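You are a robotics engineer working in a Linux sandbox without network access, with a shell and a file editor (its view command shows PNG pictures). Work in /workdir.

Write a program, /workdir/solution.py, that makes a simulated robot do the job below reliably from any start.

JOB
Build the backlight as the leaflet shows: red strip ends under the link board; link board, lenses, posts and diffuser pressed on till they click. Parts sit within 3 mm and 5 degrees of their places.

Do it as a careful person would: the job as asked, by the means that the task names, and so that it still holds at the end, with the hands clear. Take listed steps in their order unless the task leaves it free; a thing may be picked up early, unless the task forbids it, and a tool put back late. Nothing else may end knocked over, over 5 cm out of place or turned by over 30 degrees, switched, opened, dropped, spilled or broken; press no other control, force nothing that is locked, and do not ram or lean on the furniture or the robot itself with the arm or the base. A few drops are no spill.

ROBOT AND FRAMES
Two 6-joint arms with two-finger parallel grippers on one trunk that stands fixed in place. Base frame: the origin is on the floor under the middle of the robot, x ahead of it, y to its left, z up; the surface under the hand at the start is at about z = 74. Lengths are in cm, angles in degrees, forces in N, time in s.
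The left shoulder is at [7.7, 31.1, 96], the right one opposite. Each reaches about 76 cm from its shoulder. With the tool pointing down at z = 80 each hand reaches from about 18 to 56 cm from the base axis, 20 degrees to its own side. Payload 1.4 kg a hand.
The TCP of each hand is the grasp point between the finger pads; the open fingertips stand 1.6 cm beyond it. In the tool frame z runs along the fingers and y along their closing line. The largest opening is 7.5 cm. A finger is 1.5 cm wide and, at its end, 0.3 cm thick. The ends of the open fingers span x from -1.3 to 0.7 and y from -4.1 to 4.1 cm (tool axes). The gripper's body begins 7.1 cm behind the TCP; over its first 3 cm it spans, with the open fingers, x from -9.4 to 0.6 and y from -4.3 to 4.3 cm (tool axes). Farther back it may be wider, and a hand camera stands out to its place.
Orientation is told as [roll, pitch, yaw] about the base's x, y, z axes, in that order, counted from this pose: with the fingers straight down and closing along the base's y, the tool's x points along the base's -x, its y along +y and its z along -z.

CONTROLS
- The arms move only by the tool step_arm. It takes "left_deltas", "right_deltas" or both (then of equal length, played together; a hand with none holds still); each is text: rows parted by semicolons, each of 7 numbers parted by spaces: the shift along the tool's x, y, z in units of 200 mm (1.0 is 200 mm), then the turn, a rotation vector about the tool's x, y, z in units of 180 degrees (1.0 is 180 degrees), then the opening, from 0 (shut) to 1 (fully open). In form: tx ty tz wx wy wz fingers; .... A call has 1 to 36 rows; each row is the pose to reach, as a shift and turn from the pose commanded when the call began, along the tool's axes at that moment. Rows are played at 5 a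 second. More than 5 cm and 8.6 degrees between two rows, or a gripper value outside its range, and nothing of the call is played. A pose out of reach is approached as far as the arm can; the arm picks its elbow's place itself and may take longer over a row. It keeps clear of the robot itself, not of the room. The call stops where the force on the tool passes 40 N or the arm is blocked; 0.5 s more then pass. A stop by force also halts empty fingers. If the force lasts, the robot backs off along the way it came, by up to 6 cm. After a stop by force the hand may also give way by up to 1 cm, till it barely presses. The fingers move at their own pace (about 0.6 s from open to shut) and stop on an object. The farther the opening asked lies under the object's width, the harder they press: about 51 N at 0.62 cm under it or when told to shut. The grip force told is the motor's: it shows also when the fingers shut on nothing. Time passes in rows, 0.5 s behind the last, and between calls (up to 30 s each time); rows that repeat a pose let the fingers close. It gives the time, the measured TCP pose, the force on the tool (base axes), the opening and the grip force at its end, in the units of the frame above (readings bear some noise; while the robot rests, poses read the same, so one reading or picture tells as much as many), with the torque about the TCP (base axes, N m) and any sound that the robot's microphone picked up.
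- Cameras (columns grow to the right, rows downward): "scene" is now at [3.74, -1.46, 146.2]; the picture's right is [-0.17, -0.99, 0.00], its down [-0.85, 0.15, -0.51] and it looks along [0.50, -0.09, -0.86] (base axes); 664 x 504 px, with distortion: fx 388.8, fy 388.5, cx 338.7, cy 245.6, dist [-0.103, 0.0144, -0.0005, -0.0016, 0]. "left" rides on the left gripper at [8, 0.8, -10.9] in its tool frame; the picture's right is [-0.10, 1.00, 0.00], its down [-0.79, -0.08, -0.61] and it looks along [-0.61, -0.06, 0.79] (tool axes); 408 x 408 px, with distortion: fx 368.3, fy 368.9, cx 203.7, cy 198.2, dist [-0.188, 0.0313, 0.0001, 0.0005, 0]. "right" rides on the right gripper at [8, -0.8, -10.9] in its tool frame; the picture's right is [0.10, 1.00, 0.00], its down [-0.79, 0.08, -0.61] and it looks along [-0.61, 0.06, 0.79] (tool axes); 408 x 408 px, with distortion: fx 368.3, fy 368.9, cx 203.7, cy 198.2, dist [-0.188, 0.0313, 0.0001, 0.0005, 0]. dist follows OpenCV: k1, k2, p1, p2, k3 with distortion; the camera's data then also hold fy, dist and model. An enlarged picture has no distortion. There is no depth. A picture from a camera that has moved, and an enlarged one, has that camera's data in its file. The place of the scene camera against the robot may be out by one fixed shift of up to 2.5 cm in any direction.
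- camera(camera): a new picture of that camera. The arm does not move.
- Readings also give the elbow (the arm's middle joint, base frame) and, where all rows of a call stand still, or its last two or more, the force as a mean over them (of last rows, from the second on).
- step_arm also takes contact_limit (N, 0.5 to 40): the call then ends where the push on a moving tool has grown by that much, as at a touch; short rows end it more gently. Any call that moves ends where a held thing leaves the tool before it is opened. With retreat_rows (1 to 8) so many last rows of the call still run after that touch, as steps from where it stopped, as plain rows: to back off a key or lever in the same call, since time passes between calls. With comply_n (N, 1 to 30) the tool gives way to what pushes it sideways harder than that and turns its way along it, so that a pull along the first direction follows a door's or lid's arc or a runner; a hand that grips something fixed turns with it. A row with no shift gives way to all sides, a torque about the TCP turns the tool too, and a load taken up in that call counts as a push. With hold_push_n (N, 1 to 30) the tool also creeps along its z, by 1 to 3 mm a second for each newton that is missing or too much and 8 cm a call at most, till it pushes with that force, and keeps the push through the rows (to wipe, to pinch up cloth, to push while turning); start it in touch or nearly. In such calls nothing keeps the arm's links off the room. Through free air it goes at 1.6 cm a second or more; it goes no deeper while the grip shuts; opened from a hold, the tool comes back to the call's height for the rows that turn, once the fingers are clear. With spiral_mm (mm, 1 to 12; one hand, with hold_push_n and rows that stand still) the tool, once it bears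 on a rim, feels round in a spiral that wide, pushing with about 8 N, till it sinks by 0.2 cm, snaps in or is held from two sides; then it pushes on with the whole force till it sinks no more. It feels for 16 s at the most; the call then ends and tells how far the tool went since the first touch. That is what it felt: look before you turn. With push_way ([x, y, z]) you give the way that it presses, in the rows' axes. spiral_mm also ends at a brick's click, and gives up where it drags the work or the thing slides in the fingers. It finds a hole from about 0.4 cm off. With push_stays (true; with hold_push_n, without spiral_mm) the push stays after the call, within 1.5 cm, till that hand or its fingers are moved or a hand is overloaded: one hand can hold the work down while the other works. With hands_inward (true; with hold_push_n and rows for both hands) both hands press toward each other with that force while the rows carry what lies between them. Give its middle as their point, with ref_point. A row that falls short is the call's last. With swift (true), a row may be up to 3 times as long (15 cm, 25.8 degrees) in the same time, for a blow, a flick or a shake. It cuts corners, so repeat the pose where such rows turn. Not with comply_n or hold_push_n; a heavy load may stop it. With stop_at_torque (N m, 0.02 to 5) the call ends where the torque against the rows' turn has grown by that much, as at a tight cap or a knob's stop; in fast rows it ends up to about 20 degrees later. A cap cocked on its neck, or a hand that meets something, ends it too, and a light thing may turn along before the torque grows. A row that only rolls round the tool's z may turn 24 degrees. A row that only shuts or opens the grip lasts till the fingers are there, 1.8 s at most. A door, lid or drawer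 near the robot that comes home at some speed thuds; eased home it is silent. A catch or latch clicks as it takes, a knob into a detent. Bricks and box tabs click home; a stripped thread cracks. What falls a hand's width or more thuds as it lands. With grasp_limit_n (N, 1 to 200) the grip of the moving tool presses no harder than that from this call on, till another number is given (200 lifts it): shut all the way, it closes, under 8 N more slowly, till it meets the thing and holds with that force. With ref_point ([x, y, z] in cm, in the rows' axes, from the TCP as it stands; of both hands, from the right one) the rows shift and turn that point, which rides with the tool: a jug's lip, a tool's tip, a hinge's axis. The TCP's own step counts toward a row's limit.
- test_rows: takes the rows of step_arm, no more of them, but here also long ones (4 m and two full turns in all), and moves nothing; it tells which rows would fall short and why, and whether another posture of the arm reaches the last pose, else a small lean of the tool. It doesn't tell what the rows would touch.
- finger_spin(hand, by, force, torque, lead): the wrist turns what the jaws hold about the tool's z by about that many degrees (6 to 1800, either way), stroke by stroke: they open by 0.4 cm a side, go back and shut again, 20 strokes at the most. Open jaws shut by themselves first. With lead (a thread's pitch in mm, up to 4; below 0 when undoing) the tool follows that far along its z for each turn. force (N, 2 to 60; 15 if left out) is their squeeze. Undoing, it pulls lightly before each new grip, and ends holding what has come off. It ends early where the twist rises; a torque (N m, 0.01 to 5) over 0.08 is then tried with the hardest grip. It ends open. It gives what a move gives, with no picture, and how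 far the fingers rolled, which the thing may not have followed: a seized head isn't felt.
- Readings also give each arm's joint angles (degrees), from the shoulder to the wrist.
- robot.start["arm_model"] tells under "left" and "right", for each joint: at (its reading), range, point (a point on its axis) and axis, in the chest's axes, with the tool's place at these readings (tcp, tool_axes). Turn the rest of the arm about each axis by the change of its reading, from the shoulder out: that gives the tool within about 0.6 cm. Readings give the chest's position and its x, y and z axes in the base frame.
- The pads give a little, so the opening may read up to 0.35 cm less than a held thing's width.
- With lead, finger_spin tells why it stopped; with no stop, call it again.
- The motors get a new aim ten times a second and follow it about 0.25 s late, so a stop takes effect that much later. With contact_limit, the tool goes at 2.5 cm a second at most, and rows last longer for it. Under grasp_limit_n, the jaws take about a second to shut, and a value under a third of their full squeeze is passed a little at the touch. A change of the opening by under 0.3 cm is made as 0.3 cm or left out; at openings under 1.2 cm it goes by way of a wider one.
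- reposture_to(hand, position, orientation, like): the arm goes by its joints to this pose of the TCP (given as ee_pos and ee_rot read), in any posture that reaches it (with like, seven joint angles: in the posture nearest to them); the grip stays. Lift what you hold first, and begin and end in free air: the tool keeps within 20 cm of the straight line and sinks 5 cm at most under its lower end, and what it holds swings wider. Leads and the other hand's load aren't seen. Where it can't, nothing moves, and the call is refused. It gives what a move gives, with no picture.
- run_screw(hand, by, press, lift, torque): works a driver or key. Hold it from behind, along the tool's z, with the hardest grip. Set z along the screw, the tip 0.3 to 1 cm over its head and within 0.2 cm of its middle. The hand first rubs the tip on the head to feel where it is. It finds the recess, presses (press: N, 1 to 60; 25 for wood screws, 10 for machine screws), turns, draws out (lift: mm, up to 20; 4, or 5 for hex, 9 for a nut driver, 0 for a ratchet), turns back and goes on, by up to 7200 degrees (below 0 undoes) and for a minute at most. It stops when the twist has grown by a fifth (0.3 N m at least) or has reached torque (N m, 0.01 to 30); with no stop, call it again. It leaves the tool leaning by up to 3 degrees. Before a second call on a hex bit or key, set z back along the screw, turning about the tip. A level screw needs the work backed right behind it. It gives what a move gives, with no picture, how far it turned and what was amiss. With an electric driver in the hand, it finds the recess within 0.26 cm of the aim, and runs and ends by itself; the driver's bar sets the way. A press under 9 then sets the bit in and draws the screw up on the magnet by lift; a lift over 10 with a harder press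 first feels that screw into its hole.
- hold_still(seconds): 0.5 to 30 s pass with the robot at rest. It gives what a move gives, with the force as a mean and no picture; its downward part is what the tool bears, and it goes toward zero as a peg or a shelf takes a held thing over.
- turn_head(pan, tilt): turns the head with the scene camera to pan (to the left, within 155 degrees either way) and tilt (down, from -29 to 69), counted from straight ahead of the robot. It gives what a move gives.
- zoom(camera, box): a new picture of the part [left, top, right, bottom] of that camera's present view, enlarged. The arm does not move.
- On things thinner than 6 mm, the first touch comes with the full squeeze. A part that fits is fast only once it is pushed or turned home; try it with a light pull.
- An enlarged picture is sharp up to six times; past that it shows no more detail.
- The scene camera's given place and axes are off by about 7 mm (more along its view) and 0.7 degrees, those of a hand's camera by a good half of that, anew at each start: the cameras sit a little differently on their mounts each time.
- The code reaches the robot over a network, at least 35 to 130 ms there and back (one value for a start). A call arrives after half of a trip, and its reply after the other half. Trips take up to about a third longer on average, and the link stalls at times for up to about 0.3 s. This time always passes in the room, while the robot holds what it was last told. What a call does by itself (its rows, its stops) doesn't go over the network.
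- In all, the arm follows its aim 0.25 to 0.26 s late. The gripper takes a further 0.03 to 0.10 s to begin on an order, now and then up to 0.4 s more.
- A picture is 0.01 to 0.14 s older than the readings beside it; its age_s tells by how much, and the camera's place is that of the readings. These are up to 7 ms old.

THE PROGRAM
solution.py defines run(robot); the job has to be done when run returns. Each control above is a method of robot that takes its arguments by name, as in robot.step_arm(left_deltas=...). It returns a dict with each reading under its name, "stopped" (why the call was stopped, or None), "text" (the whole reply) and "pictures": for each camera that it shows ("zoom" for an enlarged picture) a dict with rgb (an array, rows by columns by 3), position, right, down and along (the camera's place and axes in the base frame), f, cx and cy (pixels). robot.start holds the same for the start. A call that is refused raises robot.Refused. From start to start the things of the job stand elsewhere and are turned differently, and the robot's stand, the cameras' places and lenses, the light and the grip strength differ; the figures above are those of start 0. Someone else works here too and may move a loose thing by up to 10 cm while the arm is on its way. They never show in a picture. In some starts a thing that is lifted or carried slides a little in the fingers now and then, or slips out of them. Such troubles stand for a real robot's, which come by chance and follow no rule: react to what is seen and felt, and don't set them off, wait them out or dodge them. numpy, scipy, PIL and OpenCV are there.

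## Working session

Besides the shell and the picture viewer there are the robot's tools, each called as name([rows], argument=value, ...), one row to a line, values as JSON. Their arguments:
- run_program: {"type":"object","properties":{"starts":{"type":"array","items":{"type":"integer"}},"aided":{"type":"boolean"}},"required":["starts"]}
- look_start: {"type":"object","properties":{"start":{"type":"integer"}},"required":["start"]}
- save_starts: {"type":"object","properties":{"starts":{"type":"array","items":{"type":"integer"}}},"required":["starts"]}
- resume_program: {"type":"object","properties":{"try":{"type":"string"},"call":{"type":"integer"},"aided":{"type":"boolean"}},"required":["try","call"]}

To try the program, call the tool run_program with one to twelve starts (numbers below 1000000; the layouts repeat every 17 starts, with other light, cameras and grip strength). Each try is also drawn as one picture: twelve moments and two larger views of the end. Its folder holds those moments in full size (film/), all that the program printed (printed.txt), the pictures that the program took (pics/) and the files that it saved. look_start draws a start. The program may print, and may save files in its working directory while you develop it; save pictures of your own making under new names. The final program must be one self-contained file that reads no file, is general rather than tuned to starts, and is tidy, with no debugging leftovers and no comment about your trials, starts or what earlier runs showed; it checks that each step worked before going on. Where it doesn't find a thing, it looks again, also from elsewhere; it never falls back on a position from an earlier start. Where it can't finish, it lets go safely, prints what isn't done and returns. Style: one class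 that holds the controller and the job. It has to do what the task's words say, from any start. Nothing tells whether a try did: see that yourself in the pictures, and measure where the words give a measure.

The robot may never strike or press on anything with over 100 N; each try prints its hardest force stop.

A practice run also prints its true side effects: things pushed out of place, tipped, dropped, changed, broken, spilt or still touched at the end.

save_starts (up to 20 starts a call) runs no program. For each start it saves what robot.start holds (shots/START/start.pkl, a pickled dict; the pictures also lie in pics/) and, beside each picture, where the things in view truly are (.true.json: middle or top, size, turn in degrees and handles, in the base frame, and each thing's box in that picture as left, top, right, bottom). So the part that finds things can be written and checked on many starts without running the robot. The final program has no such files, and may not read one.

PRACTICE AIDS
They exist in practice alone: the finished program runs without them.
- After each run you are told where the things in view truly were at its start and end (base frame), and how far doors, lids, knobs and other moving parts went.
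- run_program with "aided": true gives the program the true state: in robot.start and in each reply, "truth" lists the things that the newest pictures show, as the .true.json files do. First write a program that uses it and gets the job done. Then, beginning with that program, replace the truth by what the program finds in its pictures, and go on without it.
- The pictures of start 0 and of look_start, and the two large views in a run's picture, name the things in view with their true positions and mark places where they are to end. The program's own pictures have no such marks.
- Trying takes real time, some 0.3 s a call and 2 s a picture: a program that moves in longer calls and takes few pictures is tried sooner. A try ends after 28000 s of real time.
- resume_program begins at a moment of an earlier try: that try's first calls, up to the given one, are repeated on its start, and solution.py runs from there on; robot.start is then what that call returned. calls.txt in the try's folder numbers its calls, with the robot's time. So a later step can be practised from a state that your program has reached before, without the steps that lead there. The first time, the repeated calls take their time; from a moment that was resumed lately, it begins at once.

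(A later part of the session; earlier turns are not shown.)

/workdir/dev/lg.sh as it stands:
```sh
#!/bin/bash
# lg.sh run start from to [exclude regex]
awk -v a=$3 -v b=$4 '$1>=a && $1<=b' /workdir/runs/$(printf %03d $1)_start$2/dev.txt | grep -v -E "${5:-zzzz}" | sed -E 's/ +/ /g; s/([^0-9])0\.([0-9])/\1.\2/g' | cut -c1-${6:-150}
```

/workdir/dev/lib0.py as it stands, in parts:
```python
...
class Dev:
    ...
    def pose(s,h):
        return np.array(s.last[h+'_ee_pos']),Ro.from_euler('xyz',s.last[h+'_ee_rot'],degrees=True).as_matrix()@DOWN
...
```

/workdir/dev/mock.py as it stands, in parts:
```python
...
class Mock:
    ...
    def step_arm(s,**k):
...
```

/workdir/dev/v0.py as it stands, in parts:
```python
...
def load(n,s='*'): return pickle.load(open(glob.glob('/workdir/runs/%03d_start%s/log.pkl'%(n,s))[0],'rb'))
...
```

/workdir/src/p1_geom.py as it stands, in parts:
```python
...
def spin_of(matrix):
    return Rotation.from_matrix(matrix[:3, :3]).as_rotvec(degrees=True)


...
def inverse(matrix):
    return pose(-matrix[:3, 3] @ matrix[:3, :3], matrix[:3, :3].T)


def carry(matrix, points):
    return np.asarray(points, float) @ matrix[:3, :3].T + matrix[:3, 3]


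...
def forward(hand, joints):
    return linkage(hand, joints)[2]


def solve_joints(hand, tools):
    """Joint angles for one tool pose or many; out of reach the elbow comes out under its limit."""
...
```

```bash
cd /workdir/dev; cat > xprobe.py <<'EOF'
def run(robot):
    print(robot.start['text'][:900])
    import cv2
    p=robot.camera(camera='scene')['pictures']['scene']['rgb']
    q=robot.camera(camera='left')['pictures']['left']['rgb']
    cv2.imwrite('s.png',p[...,::-1]);cv2.imwrite('l.png',q[...,::-1])
EOF
cat xprobe.py > ../solution.py; bash lg.sh 18 29 91 106 'guess|blot|peak' 200
```

```text
91 123 inspect ((s .98 220 4) (s .98 224 1))
91 123 ==== SEAT 2 board
91 123 pick board left [61.05 16.13 74.42] 2.64 4.78 1.60 [-.00 .29 1.88] 20.19 False
93 130 obs False lens 69 [58.22 8.61 74.02] .11 51 s3
93 130 obs False board 23 [61.05 16.13 74.43] .04 167 s1
95 132 obs False board 23 [61.89 16.00 75.05] .33 142 s3
97 134 obs False board 23 [61.89 16.00 75.05] .28 143 s5
98 135 at grasp [.02 -.00 .47 -.13 -.55 -.04]
98 135 target err [1.03 -.23 .65] tilt 3/4
99 137 width 1.51 [-.18 .01 -.44 -.28 -.47 .14]
101 138 hold ((1.04 104 8) (1.04 104 1)) [-.11 .01 -.35 -.46 -4.25 .22]
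101 138 true err [2.57 -.54 1.82] tilt 5/8
101 138 holding 1.58 None
102 142 NOTE the left arm stopped: stopped in row 13 (left hand): the arm was blocked; the commanded pose is now the measured one
103 144 holding 10.58 (3.38 8.70 0 [34.00 56.00 74.00])
106 146 hold ((.99 138 4) (.98 138 1)) [.00 -.01 .04 -.02 -1.01 -.09]
106 146 true err [-.01 .06 .11] tilt 1/1
106 146 seat ((pan .94 167 1) (strip .95 100 1) (strip .95 57 0))
```

resume_program(try="018_start29", call=102)

```text
start 29: the program ran to its end; ended at 143 s after 2 calls; force stops 0; side effects: bl link is still touched; picture: runs/020_start29/film.png
truly, at the start (base frame, cm): backlight pan middle [45.2, -0.9, 75.6], turned -96.0 degrees; light strip middle [31.6, 30.1, 75.6], turned -80.0 degrees; light strip middle [41.9, 33.5, 74.8], turned -115.0 degrees; link board middle [61.4, 16.3, 74.9], turned 43.0 degrees; frosted lens middle [37.5, 16.3, 74.5], turned -52.0 degrees; frosted lens middle [67.4, 30.3, 74.5], turned -34.0 degrees; frosted lens middle [42.7, 49.0, 74.5], turned 154.0 degrees; frosted lens middle [29.9, 7.6, 74.5], turned -68.0 degrees; frosted lens middle [74.1, 23.6, 74.5], turned 110.0 degrees; frosted lens middle [58.6, 8.8, 74.5], turned -26.0 degrees; frosted lens middle [57.0, 53.6, 74.5], turned -9.0 degrees; support post middle [56.5, 24.4, 75.2], turned -82.0 degrees; support post middle [54.9, 43.6, 75.2], turned 23.0 degrees; support post middle [53.1, 27.2, 75.2], turned 12.0 degrees; framed diffuser middle [46.0, -37.8, 75.0], turned 170.0 degrees; strip rest middle [34.2, 30.6, 74.6], turned -80.0 degrees
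truly, at the end (base frame, cm): backlight pan middle [45.2, -0.9, 75.6], turned -96.0 degrees; light strip middle [49.3, -1.3, 75.4], turned -96.0 degrees; light strip middle [41.0, -0.5, 75.4], turned -96.0 degrees; link board middle [51.2, 7.3, 85.7], turned 85.0 degrees; frosted lens middle [37.5, 16.3, 74.5], turned -52.0 degrees; frosted lens middle [29.9, 7.6, 74.5], turned -68.0 degrees; frosted lens middle [74.1, 23.6, 74.5], turned 110.0 degrees; frosted lens middle [58.6, 8.8, 74.5], turned -26.0 degrees; support post middle [56.5, 24.4, 75.2], turned -82.0 degrees; support post middle [53.1, 27.2, 75.2], turned 12.0 degrees; framed diffuser middle [46.0, -37.8, 75.0], turned 170.0 degrees; parts board middle [51.8, 31.1, 74.3], turned -88.0 degrees; leaflet middle [79.1, -4.6, 87.3], turned -95.0 degrees; strip rest middle [34.0, 30.6, 74.6], turned -81.0 degrees
time_s: 142.3
left_ee_pos: [46.86, 8.51, 83.31]
left_ee_rot: [-2.3, -24.5, -5.4]
left_ft_force: [0.2, -0.5, 0.9]
left_moment: [0.02, 0.06, -0.03]
left_width: 1.51
left_gripper_force: 54.8
left_joint angles: [28.4, 35.4, 0.0, 92.9, 28.1, 97.1, 21.0]
left_elbow: [21.2, 21.79, 117.51]
right_ee_pos: [18.72, -54.79, 100.11]
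right_ee_rot: [1.5, -0.5, -59.7]
right_ft_force: [0.0, 0.3, 0.0]
right_moment: [-0.01, -0.01, -0.03]
right_width: 4.51
right_gripper_force: 0.0
right_joint angles: [-63.2, 10.9, 0.0, 87.8, 81.0, 88.5, -3.5]
right_elbow: [9.11, -36.19, 121.91]
left joints allow a turn about the tool's z of: [140.0, -100.0]
chest position: [-0.0, -0.01, 96.01]
chest axes: [[1.0, 0.0, 0.0], [0.0, 1.0, 0.0], [0.0, 0.0, 1.0]]
head pan, tilt: [0.0, 58.1]
stops so far: 1
stopped in row 13 (left hand): the arm was blocked; the commanded pose is now the measured one
```

View /workdir/runs/020_start29/film.png

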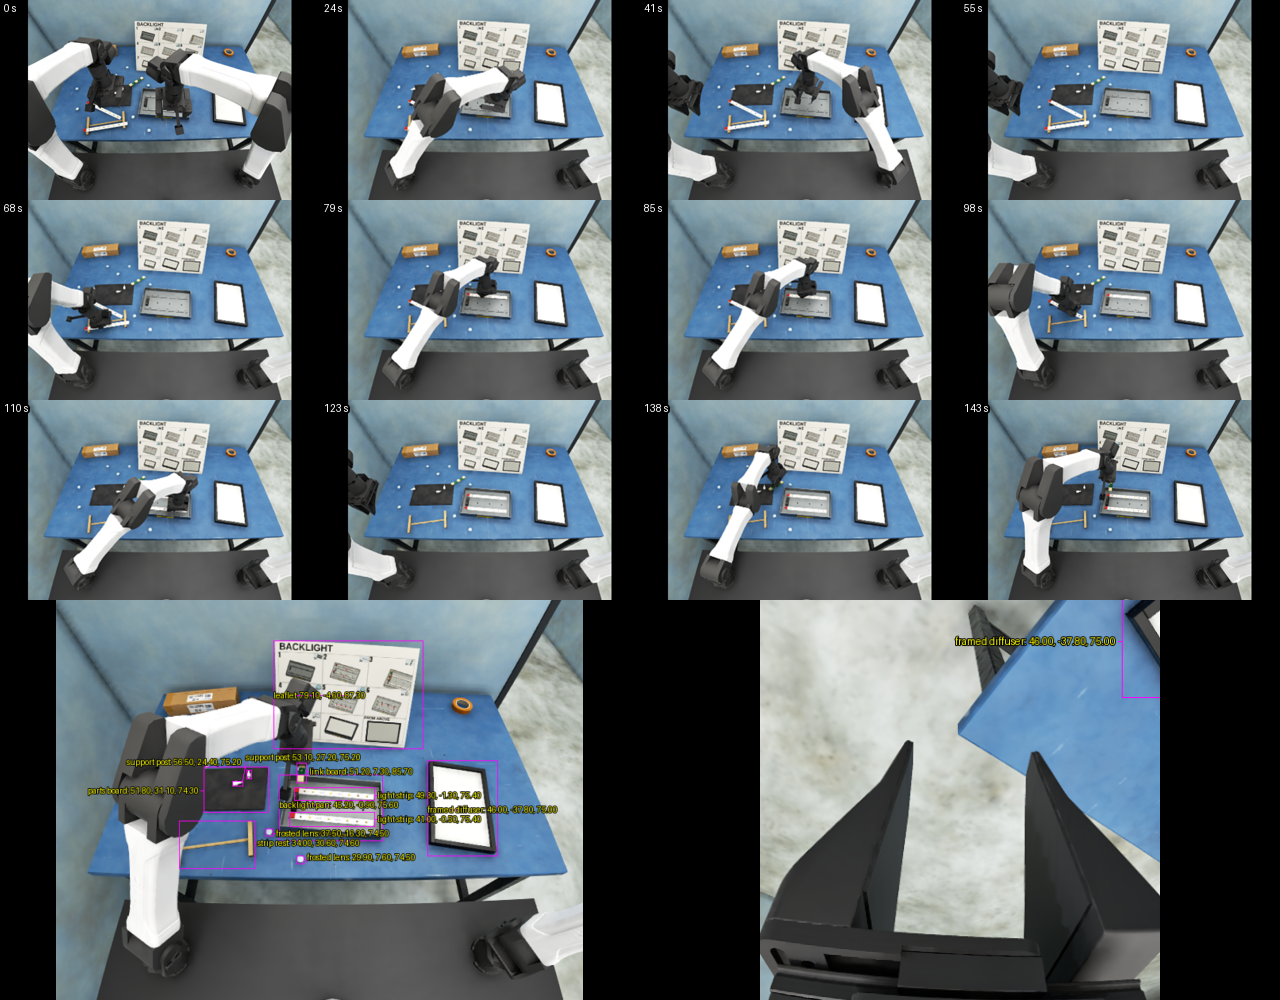

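```bash
cd /workdir/runs; ls 020_start29 020_start29/pics | head -30; sed -n 88,106p 018_start29/calls.txt | tr '\n' ';'
```

```text
020_start29:
calls.txt
film
film.png
l.png
pics
printed.txt
s.png
solution.py

020_start29/pics:
123_scene.json
123_scene.png
124_left.json
124_left.png
88 123.8 s zoom;89 123.9 s zoom;90 124.0 s zoom;91 126.2 s zoom;92 130.5 s step_arm;93 130.6 s camera;94 132.4 s step_arm;95 132.5 s zoom;96 133.9 s step_arm;97 134.0 s zoom;98 135.0 s step_arm;99 136.6 s step_arm;100 138.4 s step_arm;101 138.4 s zoom;102 142.3 s step_arm;103 143.7 s step_arm;104 144.8 s reposture_to;105 146.2 s step_arm;106 146.3 s camera;
```

```bash
cd /workdir/dev; cat > xprobe.py <<'EOF'
def run(robot):
    def show(r):
        T=r.get('truth',[]);T=T['things'] if isinstance(T,dict) else T
        print(r['time_s'],r['left_ee_pos'],r['left_ee_rot'],r['left_joint angles'],r['left_ft_force'],r['left_moment'],[(t['centre'],t['tilt']) for t in T if 'link' in t['name']])
    show(robot.start)
    for k in range(5):
        show(robot.camera(camera='left'))
    for k in range(3):
        robot.hold_still(seconds=0.7);show(robot.camera(camera='left'))
EOF
cat xprobe.py > ../solution.py
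```

```text
(no output)
```

resume_program(try="018_start29", call=102, aided=true)

```text
start 29: the program crashed; ended at 142 s after 1 calls; force stops 0; side effects: bl link is still touched; picture: runs/021_start29/film.png
truly, at the start (base frame, cm): backlight pan middle [45.2, -0.9, 75.6], turned -96.0 degrees; light strip middle [31.6, 30.1, 75.6], turned -80.0 degrees; light strip middle [41.9, 33.5, 74.8], turned -115.0 degrees; link board middle [61.4, 16.3, 74.9], turned 43.0 degrees; frosted lens middle [37.5, 16.3, 74.5], turned -52.0 degrees; frosted lens middle [67.4, 30.3, 74.5], turned -34.0 degrees; frosted lens middle [42.7, 49.0, 74.5], turned 154.0 degrees; frosted lens middle [29.9, 7.6, 74.5], turned -68.0 degrees; frosted lens middle [74.1, 23.6, 74.5], turned 110.0 degrees; frosted lens middle [58.6, 8.8, 74.5], turned -26.0 degrees; frosted lens middle [57.0, 53.6, 74.5], turned -9.0 degrees; support post middle [56.5, 24.4, 75.2], turned -82.0 degrees; support post middle [54.9, 43.6, 75.2], turned 23.0 degrees; support post middle [53.1, 27.2, 75.2], turned 12.0 degrees; framed diffuser middle [46.0, -37.8, 75.0], turned 170.0 degrees; strip rest middle [34.2, 30.6, 74.6], turned -80.0 degrees
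truly, at the end (base frame, cm): backlight pan middle [45.2, -0.9, 75.6], turned -96.0 degrees; light strip middle [49.3, -1.3, 75.4], turned -96.0 degrees; light strip middle [41.0, -0.5, 75.4], turned -96.0 degrees; link board middle [51.7, 7.1, 86.3], turned 84.0 degrees; frosted lens middle [37.5, 16.3, 74.5], turned -52.0 degrees; frosted lens middle [29.9, 7.6, 74.5], turned -68.0 degrees; frosted lens middle [74.1, 23.6, 74.5], turned 110.0 degrees; frosted lens middle [58.6, 8.8, 74.5], turned -26.0 degrees; support post middle [56.5, 24.4, 75.2], turned -82.0 degrees; support post middle [53.1, 27.2, 75.2], turned 12.0 degrees; framed diffuser middle [46.0, -37.8, 75.0], turned 170.0 degrees; parts board middle [51.8, 31.1, 74.3], turned -88.0 degrees; leaflet middle [79.1, -4.6, 87.3], turned -95.0 degrees; strip rest middle [34.0, 30.6, 74.6], turned -81.0 degrees
142.3 [46.86, 8.51, 83.31] [-2.3, -24.5, -5.4] [28.4, 35.4, 0.0, 92.9, 28.1, 97.1, 21.0] [0.2, -0.5, 0.9] [0.02, 0.06, -0.03] [([52.0, 6.9, 86.6], 12)]
Traceback (most recent call last):
  File "solution.py", line 7, in run
    show(robot.camera(camera='left'))
    ~~~~^^^^^^^^^^^^^^^^^^^^^^^^^^^^^
  File "solution.py", line 4, in show
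    print(r['time_s'],r['left_ee_pos'],r['left_ee_rot'],r['left_joint angles'],r['left_ft_force'],r['left_moment'],[(t['centre'],t['tilt']) for t in T if 'link' in t['name']])
          ~^^^^^^^^^^
KeyError: 'time_s'
```

```bash
cd /workdir/dev; cat > xprobe.py <<'EOF'
def run(robot):
    def show(r):
        T=r.get('truth',[]);T=T['things'] if isinstance(T,dict) else T
        print(r.get('time_s'),r.get('left_ee_pos'),r.get('left_ee_rot'),r.get('left_joint angles'),r.get('left_ft_force'),[(t['centre'],t['tilt']) for t in T if 'link' in t['name']],[(p['position'],p.get('age_s')) for p in r.get('pictures',{}).values()])
    show(robot.start)
    for k in range(4):
        show(robot.camera(camera='left'))
    for k in range(4):
        show(robot.hold_still(seconds=0.5));show(robot.camera(camera='left'))
EOF
cat xprobe.py > ../solution.py
```

```text
(no output)
```

resume_program(try="018_start29", call=102, aided=true)

```text
start 29: the program ran to its end; ended at 147 s after 12 calls; force stops 0; side effects: bl link is still touched; picture: runs/022_start29/film.png
truly, at the start (base frame, cm): backlight pan middle [45.2, -0.9, 75.6], turned -96.0 degrees; light strip middle [31.6, 30.1, 75.6], turned -80.0 degrees; light strip middle [41.9, 33.5, 74.8], turned -115.0 degrees; link board middle [61.4, 16.3, 74.9], turned 43.0 degrees; frosted lens middle [37.5, 16.3, 74.5], turned -52.0 degrees; frosted lens middle [67.4, 30.3, 74.5], turned -34.0 degrees; frosted lens middle [42.7, 49.0, 74.5], turned 154.0 degrees; frosted lens middle [29.9, 7.6, 74.5], turned -68.0 degrees; frosted lens middle [74.1, 23.6, 74.5], turned 110.0 degrees; frosted lens middle [58.6, 8.8, 74.5], turned -26.0 degrees; frosted lens middle [57.0, 53.6, 74.5], turned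 -9.0 degrees; support post middle [56.5, 24.4, 75.2], turned -82.0 degrees; support post middle [54.9, 43.6, 75.2], turned 23.0 degrees; support post middle [53.1, 27.2, 75.2], turned 12.0 degrees; framed diffuser middle [46.0, -37.8, 75.0], turned 170.0 degrees; strip rest middle [34.2, 30.6, 74.6], turned -80.0 degrees
truly, at the end (base frame, cm): backlight pan middle [45.2, -0.9, 75.6], turned -96.0 degrees; light strip middle [49.3, -1.3, 75.4], turned -96.0 degrees; light strip middle [41.0, -0.5, 75.4], turned -96.0 degrees; link board middle [46.9, 9.5, 81.3], turned 85.0 degrees; frosted lens middle [37.5, 16.3, 74.5], turned -52.0 degrees; frosted lens middle [29.9, 7.6, 74.5], turned -68.0 degrees; frosted lens middle [74.1, 23.6, 74.5], turned 110.0 degrees; support post middle [56.5, 24.4, 75.2], turned -82.0 degrees; support post middle [53.1, 27.2, 75.2], turned 12.0 degrees; framed diffuser middle [46.0, -37.8, 75.0], turned 170.0 degrees; parts board middle [51.8, 31.1, 74.3], turned -88.0 degrees; strip rest middle [34.0, 30.6, 74.6], turned -81.0 degrees; leaflet middle [79.1, -4.6, 87.3], turned -95.0 degrees
142.3 [46.86, 8.51, 83.31] [-2.3, -24.5, -5.4] [28.4, 35.4, 0.0, 92.9, 28.1, 97.1, 21.0] [0.2, -0.5, 0.9] [([52.0, 6.9, 86.6], 12)] []
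None None None None None [([51.8, 7.0, 86.4], 12)] [(array([35.08, 10.93, 89.87]), 0.102)]
None None None None None [([51.4, 7.2, 85.9], 11)] [(array([35.02, 10.99, 89.8 ]), 0.103)]
None None None None None [([51.2, 7.3, 85.7], 11)] [(array([35.  , 11.  , 89.79]), 0.106)]
None None None None None [([51.0, 7.4, 85.5], 10)] [(array([35.02, 10.99, 89.8 ]), 0.119)]
143.7 [46.68, 8.6, 83.12] [-2.2, -24.2, -5.5] [28.4, 35.4, 0.0, 93.2, 28.1, 97.2, 21.0] [0.8, -0.2, -0.5] [([47.9, 9.0, 82.2], 4)] []
None None None None None [([47.7, 9.1, 82.0], 4)] [(array([34.99, 11.  , 89.79]), 0.118)]
144.8 [46.42, 8.75, 82.86] [-1.9, -23.7, -5.6] [28.4, 35.5, 0.0, 93.7, 28.1, 97.2, 21.0] [0.8, -0.2, -0.5] [([46.9, 9.5, 81.3], 2)] []
None None None None None [([46.9, 9.5, 81.3], 2)] [(array([34.76, 11.1 , 89.64]), 0.103)]
146.0 [46.41, 8.75, 82.86] [-1.9, -23.7, -5.6] [28.4, 35.5, 0.0, 93.7, 28.1, 97.2, 21.0] [-0.4, -0.2, 0.6] [([46.9, 9.5, 81.3], 2)] []
None None None None None [([46.9, 9.5, 81.3], 2)] [(array([34.75, 11.11, 89.63]), 0.124)]
147.1 [46.4, 8.76, 82.85] [-1.9, -23.7, -5.6] [28.4, 35.5, 0.0, 93.7, 28.1, 97.2, 21.0] [1.2, 0.6, 0.3] [([46.9, 9.5, 81.3], 2)] []
None None None None None [([46.9, 9.5, 81.3], 2)] [(array([34.74, 11.11, 89.63]), 0.109)]
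```

```bash
cd /workdir/dev; cat > xprobe.py <<'EOF'
import cv2,numpy as np
def run(robot):
    def show(r):
        T=r.get('truth',[]);T=T['things'] if isinstance(T,dict) else T
        print(r.get('time_s'),r.get('left_ee_pos'),r.get('left_joint angles'),r.get('left_ft_force'),[(t['centre'],t['tilt'],t.get('box')) for t in T if 'link' in t['name']])
    show(robot.start)
    for k in range(3):
        show(robot.camera(camera='left'))
    for k in range(5):
        show(robot.hold_still(seconds=0.5));show(robot.camera(camera='left'))
    robot.camera(camera='scene')
EOF
cat xprobe.py > ../solution.py
```

```text
(no output)
```

resume_program(try="018_start29", call=92, aided=true)

```text
start 29: the program ran to its end; ended at 137 s after 14 calls; force stops 0; side effects: none; picture: runs/023_start29/film.png
truly, at the start (base frame, cm): backlight pan middle [45.2, -0.9, 75.6], turned -96.0 degrees; light strip middle [31.6, 30.1, 75.6], turned -80.0 degrees; light strip middle [41.9, 33.5, 74.8], turned -115.0 degrees; link board middle [61.4, 16.3, 74.9], turned 43.0 degrees; frosted lens middle [37.5, 16.3, 74.5], turned -52.0 degrees; frosted lens middle [67.4, 30.3, 74.5], turned -34.0 degrees; frosted lens middle [42.7, 49.0, 74.5], turned 154.0 degrees; frosted lens middle [29.9, 7.6, 74.5], turned -68.0 degrees; frosted lens middle [74.1, 23.6, 74.5], turned 110.0 degrees; frosted lens middle [58.6, 8.8, 74.5], turned -26.0 degrees; frosted lens middle [57.0, 53.6, 74.5], turned -9.0 degrees; support post middle [56.5, 24.4, 75.2], turned -82.0 degrees; support post middle [54.9, 43.6, 75.2], turned 23.0 degrees; support post middle [53.1, 27.2, 75.2], turned 12.0 degrees; framed diffuser middle [46.0, -37.8, 75.0], turned 170.0 degrees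; strip rest middle [34.2, 30.6, 74.6], turned -80.0 degrees
truly, at the end (base frame, cm): backlight pan middle [45.2, -0.9, 75.6], turned -96.0 degrees; light strip middle [49.3, -1.3, 75.4], turned -96.0 degrees; light strip middle [41.0, -0.5, 75.4], turned -96.0 degrees; link board middle [61.4, 16.3, 74.9], turned 43.0 degrees; frosted lens middle [37.5, 16.3, 74.5], turned -52.0 degrees; frosted lens middle [67.4, 30.3, 74.5], turned -34.0 degrees; frosted lens middle [42.7, 49.0, 74.5], turned 154.0 degrees; frosted lens middle [29.9, 7.6, 74.5], turned -68.0 degrees; frosted lens middle [74.1, 23.6, 74.5], turned 110.0 degrees; frosted lens middle [58.6, 8.8, 74.5], turned -26.0 degrees; frosted lens middle [57.0, 53.6, 74.5], turned -9.0 degrees; support post middle [56.5, 24.4, 75.2], turned -82.0 degrees; support post middle [53.1, 27.2, 75.2], turned 12.0 degrees; framed diffuser middle [46.0, -37.8, 75.0], turned 170.0 degrees; parts board middle [51.8, 31.1, 74.3], turned -88.0 degrees; leaflet middle [79.1, -4.6, 87.3], turned -95.0 degrees
130.5 [61.52, 16.41, 81.74] [13.3, 69.4, 0.0, 33.4, 56.2, 80.3, -33.4] [-3.8, 0.8, -0.2] [([61.4, 16.3, 74.9], 4, None)]
None None None None [([61.4, 16.3, 74.9], 4, None)]
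None None None None [([61.4, 16.3, 74.9], 4, None)]
None None None None [([61.4, 16.3, 74.9], 4, None)]
131.8 [61.75, 16.32, 82.03] [13.3, 69.6, 0.0, 32.6, 56.3, 80.2, -33.4] [-0.7, 0.4, -0.7] [([61.4, 16.3, 74.9], 4, None)]
None None None None [([61.4, 16.3, 74.9], 4, None)]
133.0 [61.76, 16.32, 82.03] [13.3, 69.6, 0.0, 32.6, 56.3, 80.1, -33.4] [-0.6, 0.3, -0.5] [([61.4, 16.3, 74.9], 4, None)]
None None None None [([61.4, 16.3, 74.9], 4, None)]
134.1 [61.76, 16.31, 82.04] [13.3, 69.6, 0.0, 32.6, 56.3, 80.1, -33.4] [-0.3, 0.3, 0.9] [([61.4, 16.3, 74.9], 4, None)]
None None None None [([61.4, 16.3, 74.9], 4, None)]
135.2 [61.76, 16.31, 82.04] [13.3, 69.6, 0.0, 32.6, 56.3, 80.1, -33.4] [-0.7, 0.4, -0.4] [([61.4, 16.3, 74.9], 4, None)]
None None None None [([61.4, 16.3, 74.9], 4, None)]
136.4 [61.76, 16.31, 82.05] [13.3, 69.6, 0.0, 32.6, 56.3, 80.1, -33.4] [0.2, -0.2, 0.0] [([61.4, 16.3, 74.9], 4, None)]
None None None None [([61.4, 16.3, 74.9], 4, None)]
```

```bash
cd /workdir/runs/023_start29/pics; ls; python3 - <<'EOF'
import cv2,glob,numpy as np,json
fs=sorted(glob.glob('*_left.png'));ref=cv2.imread(fs[-1],0).astype(np.float32)[:200]
for f in fs:
    a=cv2.imread(f,0).astype(np.float32)[:200];print(f,np.round(cv2.phaseCorrelate(ref,a)[0],1),json.load(open(f.replace('.png','.json'))).get('position'))
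EOF
cd /workdir/runs; grep -c "obs False" 018_*/dev.txt | tr '\n' ' '; grep -h "true err" 018_*/dev.txt | awk '{gsub(/[\[\]]/,""); if ($5*$5+$6*$6+$7*$7>1.0) n++; m++} END {print n,m}'
```

```text
112_left.json
112_left.png
113_left.json
113_left.png
114_left.json
114_left.png
116_left.json
116_left.png
118_left.json
118_left.png
120_left.json
120_left.png
122_left.json
122_left.png
124_left.json
124_left.png
125_scene.json
125_scene.png
112_left.png [-0.   0.3] [53.87, 25.29, 88.79]
113_left.png [-0.2  0.3] [53.89, 25.28, 88.82]
114_left.png [-0.2  0.2] [53.97, 25.28, 88.87]
116_left.png [-0.1  0.5] [54.06, 25.26, 88.98]
118_left.png [-0.1  0.4] [54.06, 25.26, 88.99]
120_left.png [-0.   0.3] [54.07, 25.25, 88.99]
122_left.png [0.  0.1] [54.07, 25.25, 88.99]
124_left.png [0. 0.] [54.07, 25.25, 88.99]
018_start19/dev.txt:52 018_start21/dev.txt:21 018_start23/dev.txt:7 018_start24/dev.txt:14 018_start25/dev.txt:2 018_start28/dev.txt:9 018_start29/dev.txt:16 018_start31/dev.txt:2 018_start32/dev.txt:7 018_start34/dev.txt:17 018_start37/dev.txt:7 018_start50/dev.txt:69 23 1401
```

```bash
cd /workdir/runs/023_start29/pics; python3 - <<'EOF'
import cv2,numpy as np
a=[cv2.resize(cv2.imread(f),(408,408)) for f in('112_left.png','116_left.png','124_left.png')]
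cv2.imwrite('/tmp/a.png',np.vstack([np.hstack(a),cv2.copyMakeBorder(cv2.imread('125_scene.png'),0,0,0,1224-664,cv2.BORDER_CONSTANT)]))
EOF
```

```text
(no output)
```

View /tmp/a.png

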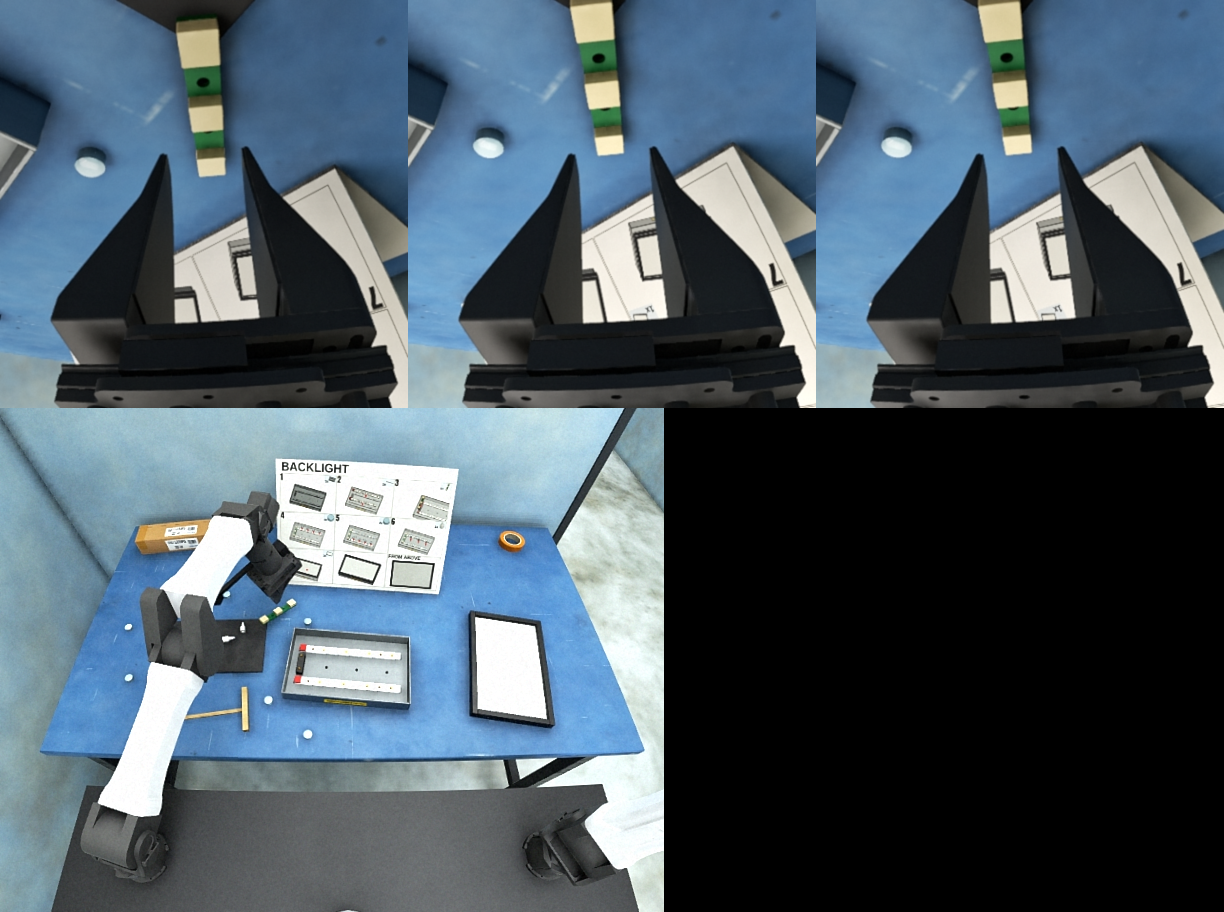

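```bash
cd /workdir/dev; cat > xprobe.py <<'EOF'

def run(robot):
    np.set_printoptions(precision=1,suppress=True,linewidth=200)
    def tool(r): return pose(r['left_ee_pos'],Rotation.from_euler('xyz',r['left_ee_rot'],degrees=True).as_matrix()@DOWN)
    def board(r):
        T=r.get('truth',[]);T=T['things'] if isinstance(T,dict) else T
        return np.array([t['centre'] for t in T if 'link' in t['name']][0])
    def show(tag,r):
        T=tool(r);print(tag,r['time_s'],solve_joints('left',T),'F',r['left_ft_force'],'off',board(r)-carry(T,1.3*Z),r['stopped'])
    r=robot.hold_still(seconds=3);show('rest',r)
    aim=solve_joints('left',tool(robot.start))
    A=np.array([28.4,33.4,92.9,28.1,97.1,21.]);B=np.array([13.3,64,33.4,56.2,80.3,-33.4]);C=np.array([13.3,54,50,50,80.3,-33.4]);P=np.array([-27,3,97,80,91,-24.])
    for tag,goal,n in (('B',B,13),('A',A,13),('C',C,13),('A',A,13),('P',P,16),('B',B,17),('A',A,26),('B',B,26),('A',A,13)):
        back=inverse(forward('left',aim));rows=list(np.linspace(aim,goal,n+1)[1:])+[goal]
        text=";".join(" ".join("%.6f"%v for v in (*s[:3,3]/20,*spin_of(s)/180,0)) for s in [back@forward('left',j) for j in rows])
        try: r=robot.step_arm(left_deltas=text)
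        except robot.Refused as e: print(tag,e);continue
        show(tag,r);aim=goal if not r['stopped'] else solve_joints('left',tool(r))
        for k in range(2): show('   ',robot.hold_still(seconds=.5+k))
EOF
cat ../src/p1* xprobe.py > ../solution.py
```

```text
(no output)
```

resume_program(try="018_start29", call=102, aided=true)

```text
start 29: the program ran to its end; ended at 211 s after 28 calls; force stops 0; side effects: bl link is still touched; picture: runs/024_start29/film.png
truly, at the start (base frame, cm): backlight pan middle [45.2, -0.9, 75.6], turned -96.0 degrees; light strip middle [31.6, 30.1, 75.6], turned -80.0 degrees; light strip middle [41.9, 33.5, 74.8], turned -115.0 degrees; link board middle [61.4, 16.3, 74.9], turned 43.0 degrees; frosted lens middle [37.5, 16.3, 74.5], turned -52.0 degrees; frosted lens middle [67.4, 30.3, 74.5], turned -34.0 degrees; frosted lens middle [42.7, 49.0, 74.5], turned 154.0 degrees; frosted lens middle [29.9, 7.6, 74.5], turned -68.0 degrees; frosted lens middle [74.1, 23.6, 74.5], turned 110.0 degrees; frosted lens middle [58.6, 8.8, 74.5], turned -26.0 degrees; frosted lens middle [57.0, 53.6, 74.5], turned -9.0 degrees; support post middle [56.5, 24.4, 75.2], turned -82.0 degrees; support post middle [54.9, 43.6, 75.2], turned 23.0 degrees; support post middle [53.1, 27.2, 75.2], turned 12.0 degrees; framed diffuser middle [46.0, -37.8, 75.0], turned 170.0 degrees; strip rest middle [34.2, 30.6, 74.6], turned -80.0 degrees
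truly, at the end (base frame, cm): backlight pan middle [45.2, -0.9, 75.6], turned -96.0 degrees; light strip middle [49.3, -1.3, 75.4], turned -96.0 degrees; light strip middle [41.0, -0.5, 75.4], turned -96.0 degrees; link board middle [46.7, 9.7, 82.1], turned 85.0 degrees; frosted lens middle [37.5, 16.3, 74.5], turned -52.0 degrees; frosted lens middle [29.9, 7.6, 74.5], turned -68.0 degrees; frosted lens middle [58.6, 8.8, 74.5], turned -26.0 degrees; support post middle [56.5, 24.4, 75.2], turned -82.0 degrees; support post middle [53.1, 27.2, 75.2], turned 12.0 degrees; framed diffuser middle [46.0, -37.8, 75.0], turned 170.0 degrees; parts board middle [51.8, 31.1, 74.3], turned -88.0 degrees; strip rest middle [34.0, 30.6, 74.6], turned -81.0 degrees; leaflet middle [79.1, -4.6, 87.3], turned -95.0 degrees
6 28.2 97.2 20.9] F [1.8, -0.1, -0.1] off [-0.   0.8 -0.4] None
B 149.3 [ 13.4  61.8  39.3  53.9  80.9 -33.4] F [-2.8, 0.7, -0.1] off [-0.5  0.4 -0.6] None
    150.4 [ 13.5  61.8  39.3  53.9  81.  -33.4] F [-3.0, -0.1, -1.7] off [-0.5  0.4 -0.6] None
    152.4 [ 13.4  61.7  39.4  53.7  80.9 -33.4] F [-1.9, -0.4, -0.7] off [-0.6  0.4 -0.6] None
A 155.8 [28.3 34.3 94.1 28.6 96.7 20.9] F [2.0, -0.6, 0.7] off [ 0.   0.9 -0.4] None
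    156.8 [28.4 34.4 94.1 28.6 96.8 20.9] F [1.1, -0.4, 0.2] off [ 0.   0.8 -0.4] None
    158.9 [28.4 34.3 94.1 28.6 96.9 20.9] F [2.1, 0.8, 0.0] off [ 0.   0.8 -0.4] None
C 162.3 [ 13.5  52.3  54.   48.5  81.2 -33.3] F [-3.6, 1.4, -0.8] off [-0.4  0.3 -0.5] None
    163.4 [ 13.4  52.2  53.9  48.6  81.  -33.5] F [-1.9, 0.2, 0.6] off [-0.4  0.3 -0.5] None
    165.4 [ 13.4  52.2  53.9  48.6  81.  -33.5] F [-1.7, 0.7, -0.7] off [-0.4  0.4 -0.5] None
A 169.0 [28.3 34.5 93.6 28.9 96.9 20.8] F [2.6, 0.6, -0.4] off [ 0.   0.9 -0.5] None
    170.1 [28.3 34.5 93.8 28.6 96.9 20.8] F [1.7, -0.1, -1.5] off [ 0.   0.9 -0.4] None
    172.2 [28.3 34.5 93.8 28.6 96.9 20.9] F [0.4, -1.0, 0.4] off [ 0.   0.9 -0.4] None
P 176.2 [-26.7   4.   96.4  80.4  92.6 -23.7] F [0.6, 0.4, 0.2] off [ 0.2 -0.8  0.2] None
    177.2 [-26.7   3.9  96.4  80.4  92.6 -23.7] F [0.4, 0.0, -0.5] off [ 0.2 -0.8  0.2] None
    179.3 [-26.7   3.9  96.4  80.4  92.6 -23.7] F [0.8, 0.4, 0.5] off [ 0.3 -0.8  0.2] None
B 183.5 [ 13.1  62.1  38.2  54.6  81.1 -33.5] F [-2.2, 0.2, 0.3] off [-0.6  0.6 -0.6] None
    184.5 [ 13.1  62.1  38.2  54.7  81.1 -33.5] F [-2.2, 0.6, -0.3] off [-0.6  0.7 -0.6] None
    186.6 [ 13.1  62.2  38.   54.7  81.1 -33.5] F [-2.4, 1.1, -1.1] off [-0.6  0.7 -0.6] None
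A 192.6 [28.2 34.2 94.2 28.3 96.7 20.7] F [1.1, -0.3, -0.5] off [-0.   0.9 -0.4] None
    193.6 [28.2 34.1 94.3 28.2 96.7 20.7] F [1.6, -1.1, 0.0] off [-0.   0.9 -0.5] None
    195.7 [28.2 34.1 94.3 28.3 96.8 20.7] F [1.0, -0.1, -0.1] off [ 0.   0.9 -0.5] None
B 201.7 [ 13.5  62.2  38.3  54.6  81.  -33.5] F [-2.5, 0.3, -1.1] off [-0.6  0.3 -0.6] None
    202.7 [ 13.5  62.1  38.3  54.5  81.1 -33.4] F [-2.2, 0.2, 0.4] off [-0.6  0.4 -0.6] None
    204.8 [ 13.5  62.   38.6  54.3  81.  -33.4] F [-2.3, -0.1, -0.3] off [-0.6  0.4 -0.6] None
A 208.2 [28.2 34.  94.  28.9 96.8 20.7] F [1.7, -0.2, -0.6] off [-0.   0.9 -0.4] None
    209.3 [28.2 34.  94.  28.9 96.8 20.6] F [1.4, -0.3, -0.4] off [-0.   0.9 -0.4] None
    211.3 [28.2 34.  94.1 28.9 96.8 20.7] F [1.0, -0.6, -1.0] off [-0.   0.9 -0.4] None
```

```bash
cd /workdir/dev; bash lg.sh 18 37 436 600 'guess|blot|peak|miss|down|seat|hold |true' 170 | head -60; echo; bash lg.sh 18 24 323 357 'guess|blot|peak|seat|hold ' 150
```

```text
436 633 pick post right [32.38 -.93 74.65] 3.97 26.96 1.30 [-1.13 -.21 1.23] 42.00 False
445 652 at grasp [-.02 -.01 .10 .36 -.09 .05]
446 652 target err [-.09 .05 .05] tilt 90/90
447 654 width 1.17 [-.05 .01 -.04 -.17 -.33 .04]
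449 656 holding inf (7.09 7.75 0 [32.00 -2.00 74.00])
455 668 put [.24 .16 1.29 .92 -.18 -.15]
458 672 obs False post 58 [32.28 -1.85 74.00] .22 47 s6
458 672 obs False post 58 [32.28 -1.85 74.00] .47 100 s14
458 672 NOTE the post does not lie as it did
460 676 pick post right [33.17 -3.08 74.60] 2.65 35.85 1.30 [-1.14 -.16 .94] 30.00 False
470 688 at grasp [-.14 -.27 -1.69 -.88 -.20 .29]
470 688 NOTE something keeps the fingers from the post
473 693 pick post right [33.16 -3.07 74.59] 8.65 42.08 1.30 [-1.14 -.14 .92] 30.00 False
483 704 at grasp [-.07 -.15 -1.63 -.88 -.35 .15]
483 704 NOTE something keeps the fingers from the post
486 709 pick post left [58.95 24.48 74.67] .97 44.42 1.30 [-1.24 -.16 .42] 18.00 False
494 724 at grasp [.00 .04 -.04 -.02 .10 -.14]
495 724 target err [-.04 .18 .05] tilt 89/90
496 725 width 1.17 [.02 .02 .05 -.61 .18 .25]
498 727 holding inf (20.10 55.65 1 [32.00 3.10 74.65])
500 742 obs False rack 15 [25.00 16.37 74.02] .57 35 s1
504 749 put [-.04 .10 .02 .23 .11 .06]
507 752 obs False strip 21 [38.19 -13.13 75.10] .62 60 s2
507 752 pick post right [31.52 3.30 74.66] 3.08 43.88 1.30 [-1.19 -.15 1.11] 36.00 False
512 767 obs False rack 15 [25.00 16.38 74.02] .61 38 s3
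515 770 at grasp [.15 .05 .10 .28 -.34 -.12]
516 770 target err [-.12 .07 .07] tilt 90/90
517 772 width 1.17 [-.08 -.11 -.02 .41 -.27 -.19]
519 773 holding inf (9.06 9.68 0 [30.00 -8.00 74.00])
525 784 put [.18 .20 .17 .28 -.39 .15]
528 787 pick post right [30.08 -7.91 74.00] .23 .63 1.30 [-.01 .02 1.77] .10 False
537 799 at grasp [.00 -.02 .12 -.02 .04 -.05]
538 799 target err [-.07 -.08 .10] tilt 0/0
539 800 width 1.17 [-.03 -.02 -.12 -.01 -.00 -.47]
541 802 holding .39 None
554 817 push 8.00 (.40 .80 11.60) 0
555 818 push 14.00 (1.10 .50 18.50) 0
556 820 HEARD snap
556 820 push 20.00 (1.70 .20 23.70) 1
559 826 ==== SEAT 13 post
559 826 pick post right [33.14 -3.08 74.63] 2.65 20.12 1.30 [-1.14 -.14 .92] 30.00 False
569 840 at grasp [.00 -.24 -1.59 -1.06 -.36 .15]
569 840 NOTE something keeps the fingers from the post
572 845 pick post right [33.14 -3.08 74.63] 4.96 23.85 1.30 [-1.34 -.16 .84] 18.00 False
582 857 at grasp [-.01 -.17 -.41 -.51 -.12 .07]
583 857 target err [-.10 -.04 .06] tilt 90/90
584 859 width 1.13 [-.22 -.13 .35 .15 -.47 -.00]
586 861 holding inf (10.68 11.28 0 [32.00 -2.00 74.00])
592 873 put [.01 .13 -.06 .29 -.50 .22]
595 877 pick post right [31.78 -1.99 73.99] .27 .61 1.30 [.02 -.01 1.77] .21 False

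323 433 ==== SEAT 10 lens
323 433 pick lens left [71.59 19.14 74.01] 5.66 13.27 1.80 [-.69 .28 1.73] 48.69 False
330 442 at grasp [.09 -.05 .03 .01 -.10 .28]
331 442 target err [.15 .03 .02] tilt 1/0
332 443 width 1.68 [-.15 -.04 .04 -.92 -.03 -.98]
334 445 true err [.19 -.02 .09] tilt 1/0
334 445 holding 7.59 None
336 449 true err [-.00 .06 .07] tilt 1/1
338 451 true err [.11 -.11 1.07] tilt 5/1
340 453 true err [-.02 .00 1.01] tilt 1/5
340 453 miss 1.10 [-.04 .08 .00 .02 -.23 .00]
342 455 true err [-.03 -.06 .99] tilt 2/5
342 455 miss 1.09 [-.11 .17 .00 .48 .23 .00]
344 457 true err [-.05 -.08 1.03] tilt 2/5
344 457 miss 1.09 [-.10 .16 .00 .49 .29 .00]
346 458 true err [-.06 -.08 1.04] tilt 2/5
346 458 miss 1.10 [-.09 .17 .00 .42 .27 .00]
348 459 true err [-.06 -.10 1.05] tilt 2/5
348 459 miss 1.10 [-.09 .16 .00 .43 .26 .00]
350 461 true err [-.07 -.09 1.05] tilt 2/5
350 461 miss 1.10 [-.09 .17 .00 .44 .32 .00]
352 462 true err [-.08 -.08 1.06] tilt 2/5
352 462 miss 1.10 [-.08 .15 .00 .45 .32 .00]
354 464 true err [-.06 -.11 1.07] tilt 2/5
354 464 miss 1.10 [-.09 .16 .00 .33 .26 .00]
355 465 NOTE the lens can't be lined up
357 469 holding inf (10.20 10.86 0 [32.00 -6.00 74.00])
```

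```bash
cd /workdir/dev; bash lg.sh 18 19 424 745 'guess|blot|peak|miss|down|seat|hold |true|push' 170 | head -50; for r in ../runs/01[3-8]_*; do grep -H "did not click" $r/dev.txt 2>/dev/null | cut -c9-80; done
```

```text
424 619 HEARD thud
424 619 NOTE the right arm stopped: stopped in row 5 (right hand): the held thing left the tool; the commanded pose is now the measured one
434 626 SURVEY moved False {'lens': 1}
434 626 pick lens left [68.70 23.87 73.99] 3.78 24.13 1.80 [-.48 .16 1.85] 37.32 False
442 639 at grasp [.02 -.04 -.06 .03 .00 .31]
443 639 target err [-.23 .18 -.01] tilt 2/0
444 641 width 1.69 [.02 -.02 .07 .39 .05 .35]
446 642 holding inf (4.46 5.86 0 [34.00 -4.00 74.00])
452 653 put [.15 .12 .05 .10 .10 .14]
455 657 pick lens right [34.20 -4.01 74.01] .51 1.41 1.80 [-.03 -.13 1.87] 11.92 False
463 671 at grasp [-.01 -.06 .01 -.01 .16 -.02]
464 671 target err [-.16 -.13 .04] tilt 1/0
465 672 width 1.69 [.03 -.03 -.00 .09 .06 1.00]
467 674 holding .91 None
477 688 HEARD snap
480 693 ==== SEAT 10 lens
487 696 SURVEY moved False {'lens': 1}
521 821 NOTE no lens can be reached
530 842 SURVEY moved False {'lens': 1}
534 862 NOTE no lens can be reached
543 877 SURVEY moved False {'lens': 1}
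547 899 obs False post 1312 [40.83 -19.78 75.31] .44 100 s2
547 899 obs False post 1312 [40.83 -19.78 75.31] .48 102 s3
577 1001 NOTE no lens can be reached
586 1008 SURVEY moved False {'lens': 1}
590 1031 NOTE no lens can be reached
599 1053 SURVEY moved False {'lens': 1}
635 1197 obs False board 194 [45.42 -12.87 75.84] .54 121 s2
637 1203 obs False board 194 [45.42 -12.87 75.84] .59 37 s3
655 1259 obs False lens 2936 [63.69 -32.11 75.91] .43 49 s3
655 1259 obs False lens 2936 [63.69 -32.11 75.91] .35 50 s3
655 1259 NOTE no lens can be reached
664 1266 SURVEY moved False {'lens': 1}
670 1266 SURVEY moved False {'lens': 1}
702 1381 pick lens right [39.39 -20.00 76.15] 5.82 31.75 1.05 [-.87 -.00 .52] 1.46 False
704 1400 NOTE the lens needs another grasp
708 1408 NOTE no lens can be reached
717 1416 SURVEY moved False {'lens': 1}
721 1436 obs False lens 3637 [39.45 -19.79 75.82] .37 51 s3
721 1436 NOTE no lens can be reached
725 1457 NOTE no lens can be reached
734 1468 SURVEY moved False {'lens': 1}
738 1486 NOTE no lens can be reached
740 1490 NOTE gave up on a lens
745 1499 NOTE not done: lens, post, post, post, diffuser, the diffuser's click
013_start7/dev.txt:572 718 NOTE the lens did not click
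013_start7/dev.txt:687 855 NOTE the lens did not click
013_start7/dev.txt:707 881 NOTE the lens did not click
015_start17/dev.txt:281 373 NOTE the board did not click
015_start18/dev.txt:447 565 NOTE the post did not click
015_start18/dev.txt:469 600 NOTE the post did not click
015_start18/dev.txt:489 632 NOTE the post did not click
015_start18/dev.txt:509 660 NOTE the post did not click
015_start18/dev.txt:529 694 NOTE the post did not click
015_start18/dev.txt:567 742 NOTE the post did not click
015_start18/dev.txt:676 878 NOTE the post did not click
015_start20/dev.txt:176 242 NOTE the board did not click
015_start26/dev.txt:207 288 NOTE the lens did not click
018_start21/dev.txt:122 163 NOTE the board did not click
018_start21/dev.txt:156 203 NOTE the board did not click
018_start29/dev.txt:127 172 NOTE the board did not click
018_start32/dev.txt:194 270 NOTE the lens did not click
018_start32/dev.txt:211 292 NOTE the lens did not click
018_start50/dev.txt:273 415 NOTE the lens did not click
018_start50/dev.txt:597 846 NOTE the post did not click
018_start50/dev.txt:619 868 NOTE the post did not click
018_start50/dev.txt:637 888 NOTE the post did not click
018_start50/dev.txt:659 911 NOTE the post did not click
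018_start50/dev.txt:681 933 NOTE the post did not click
```

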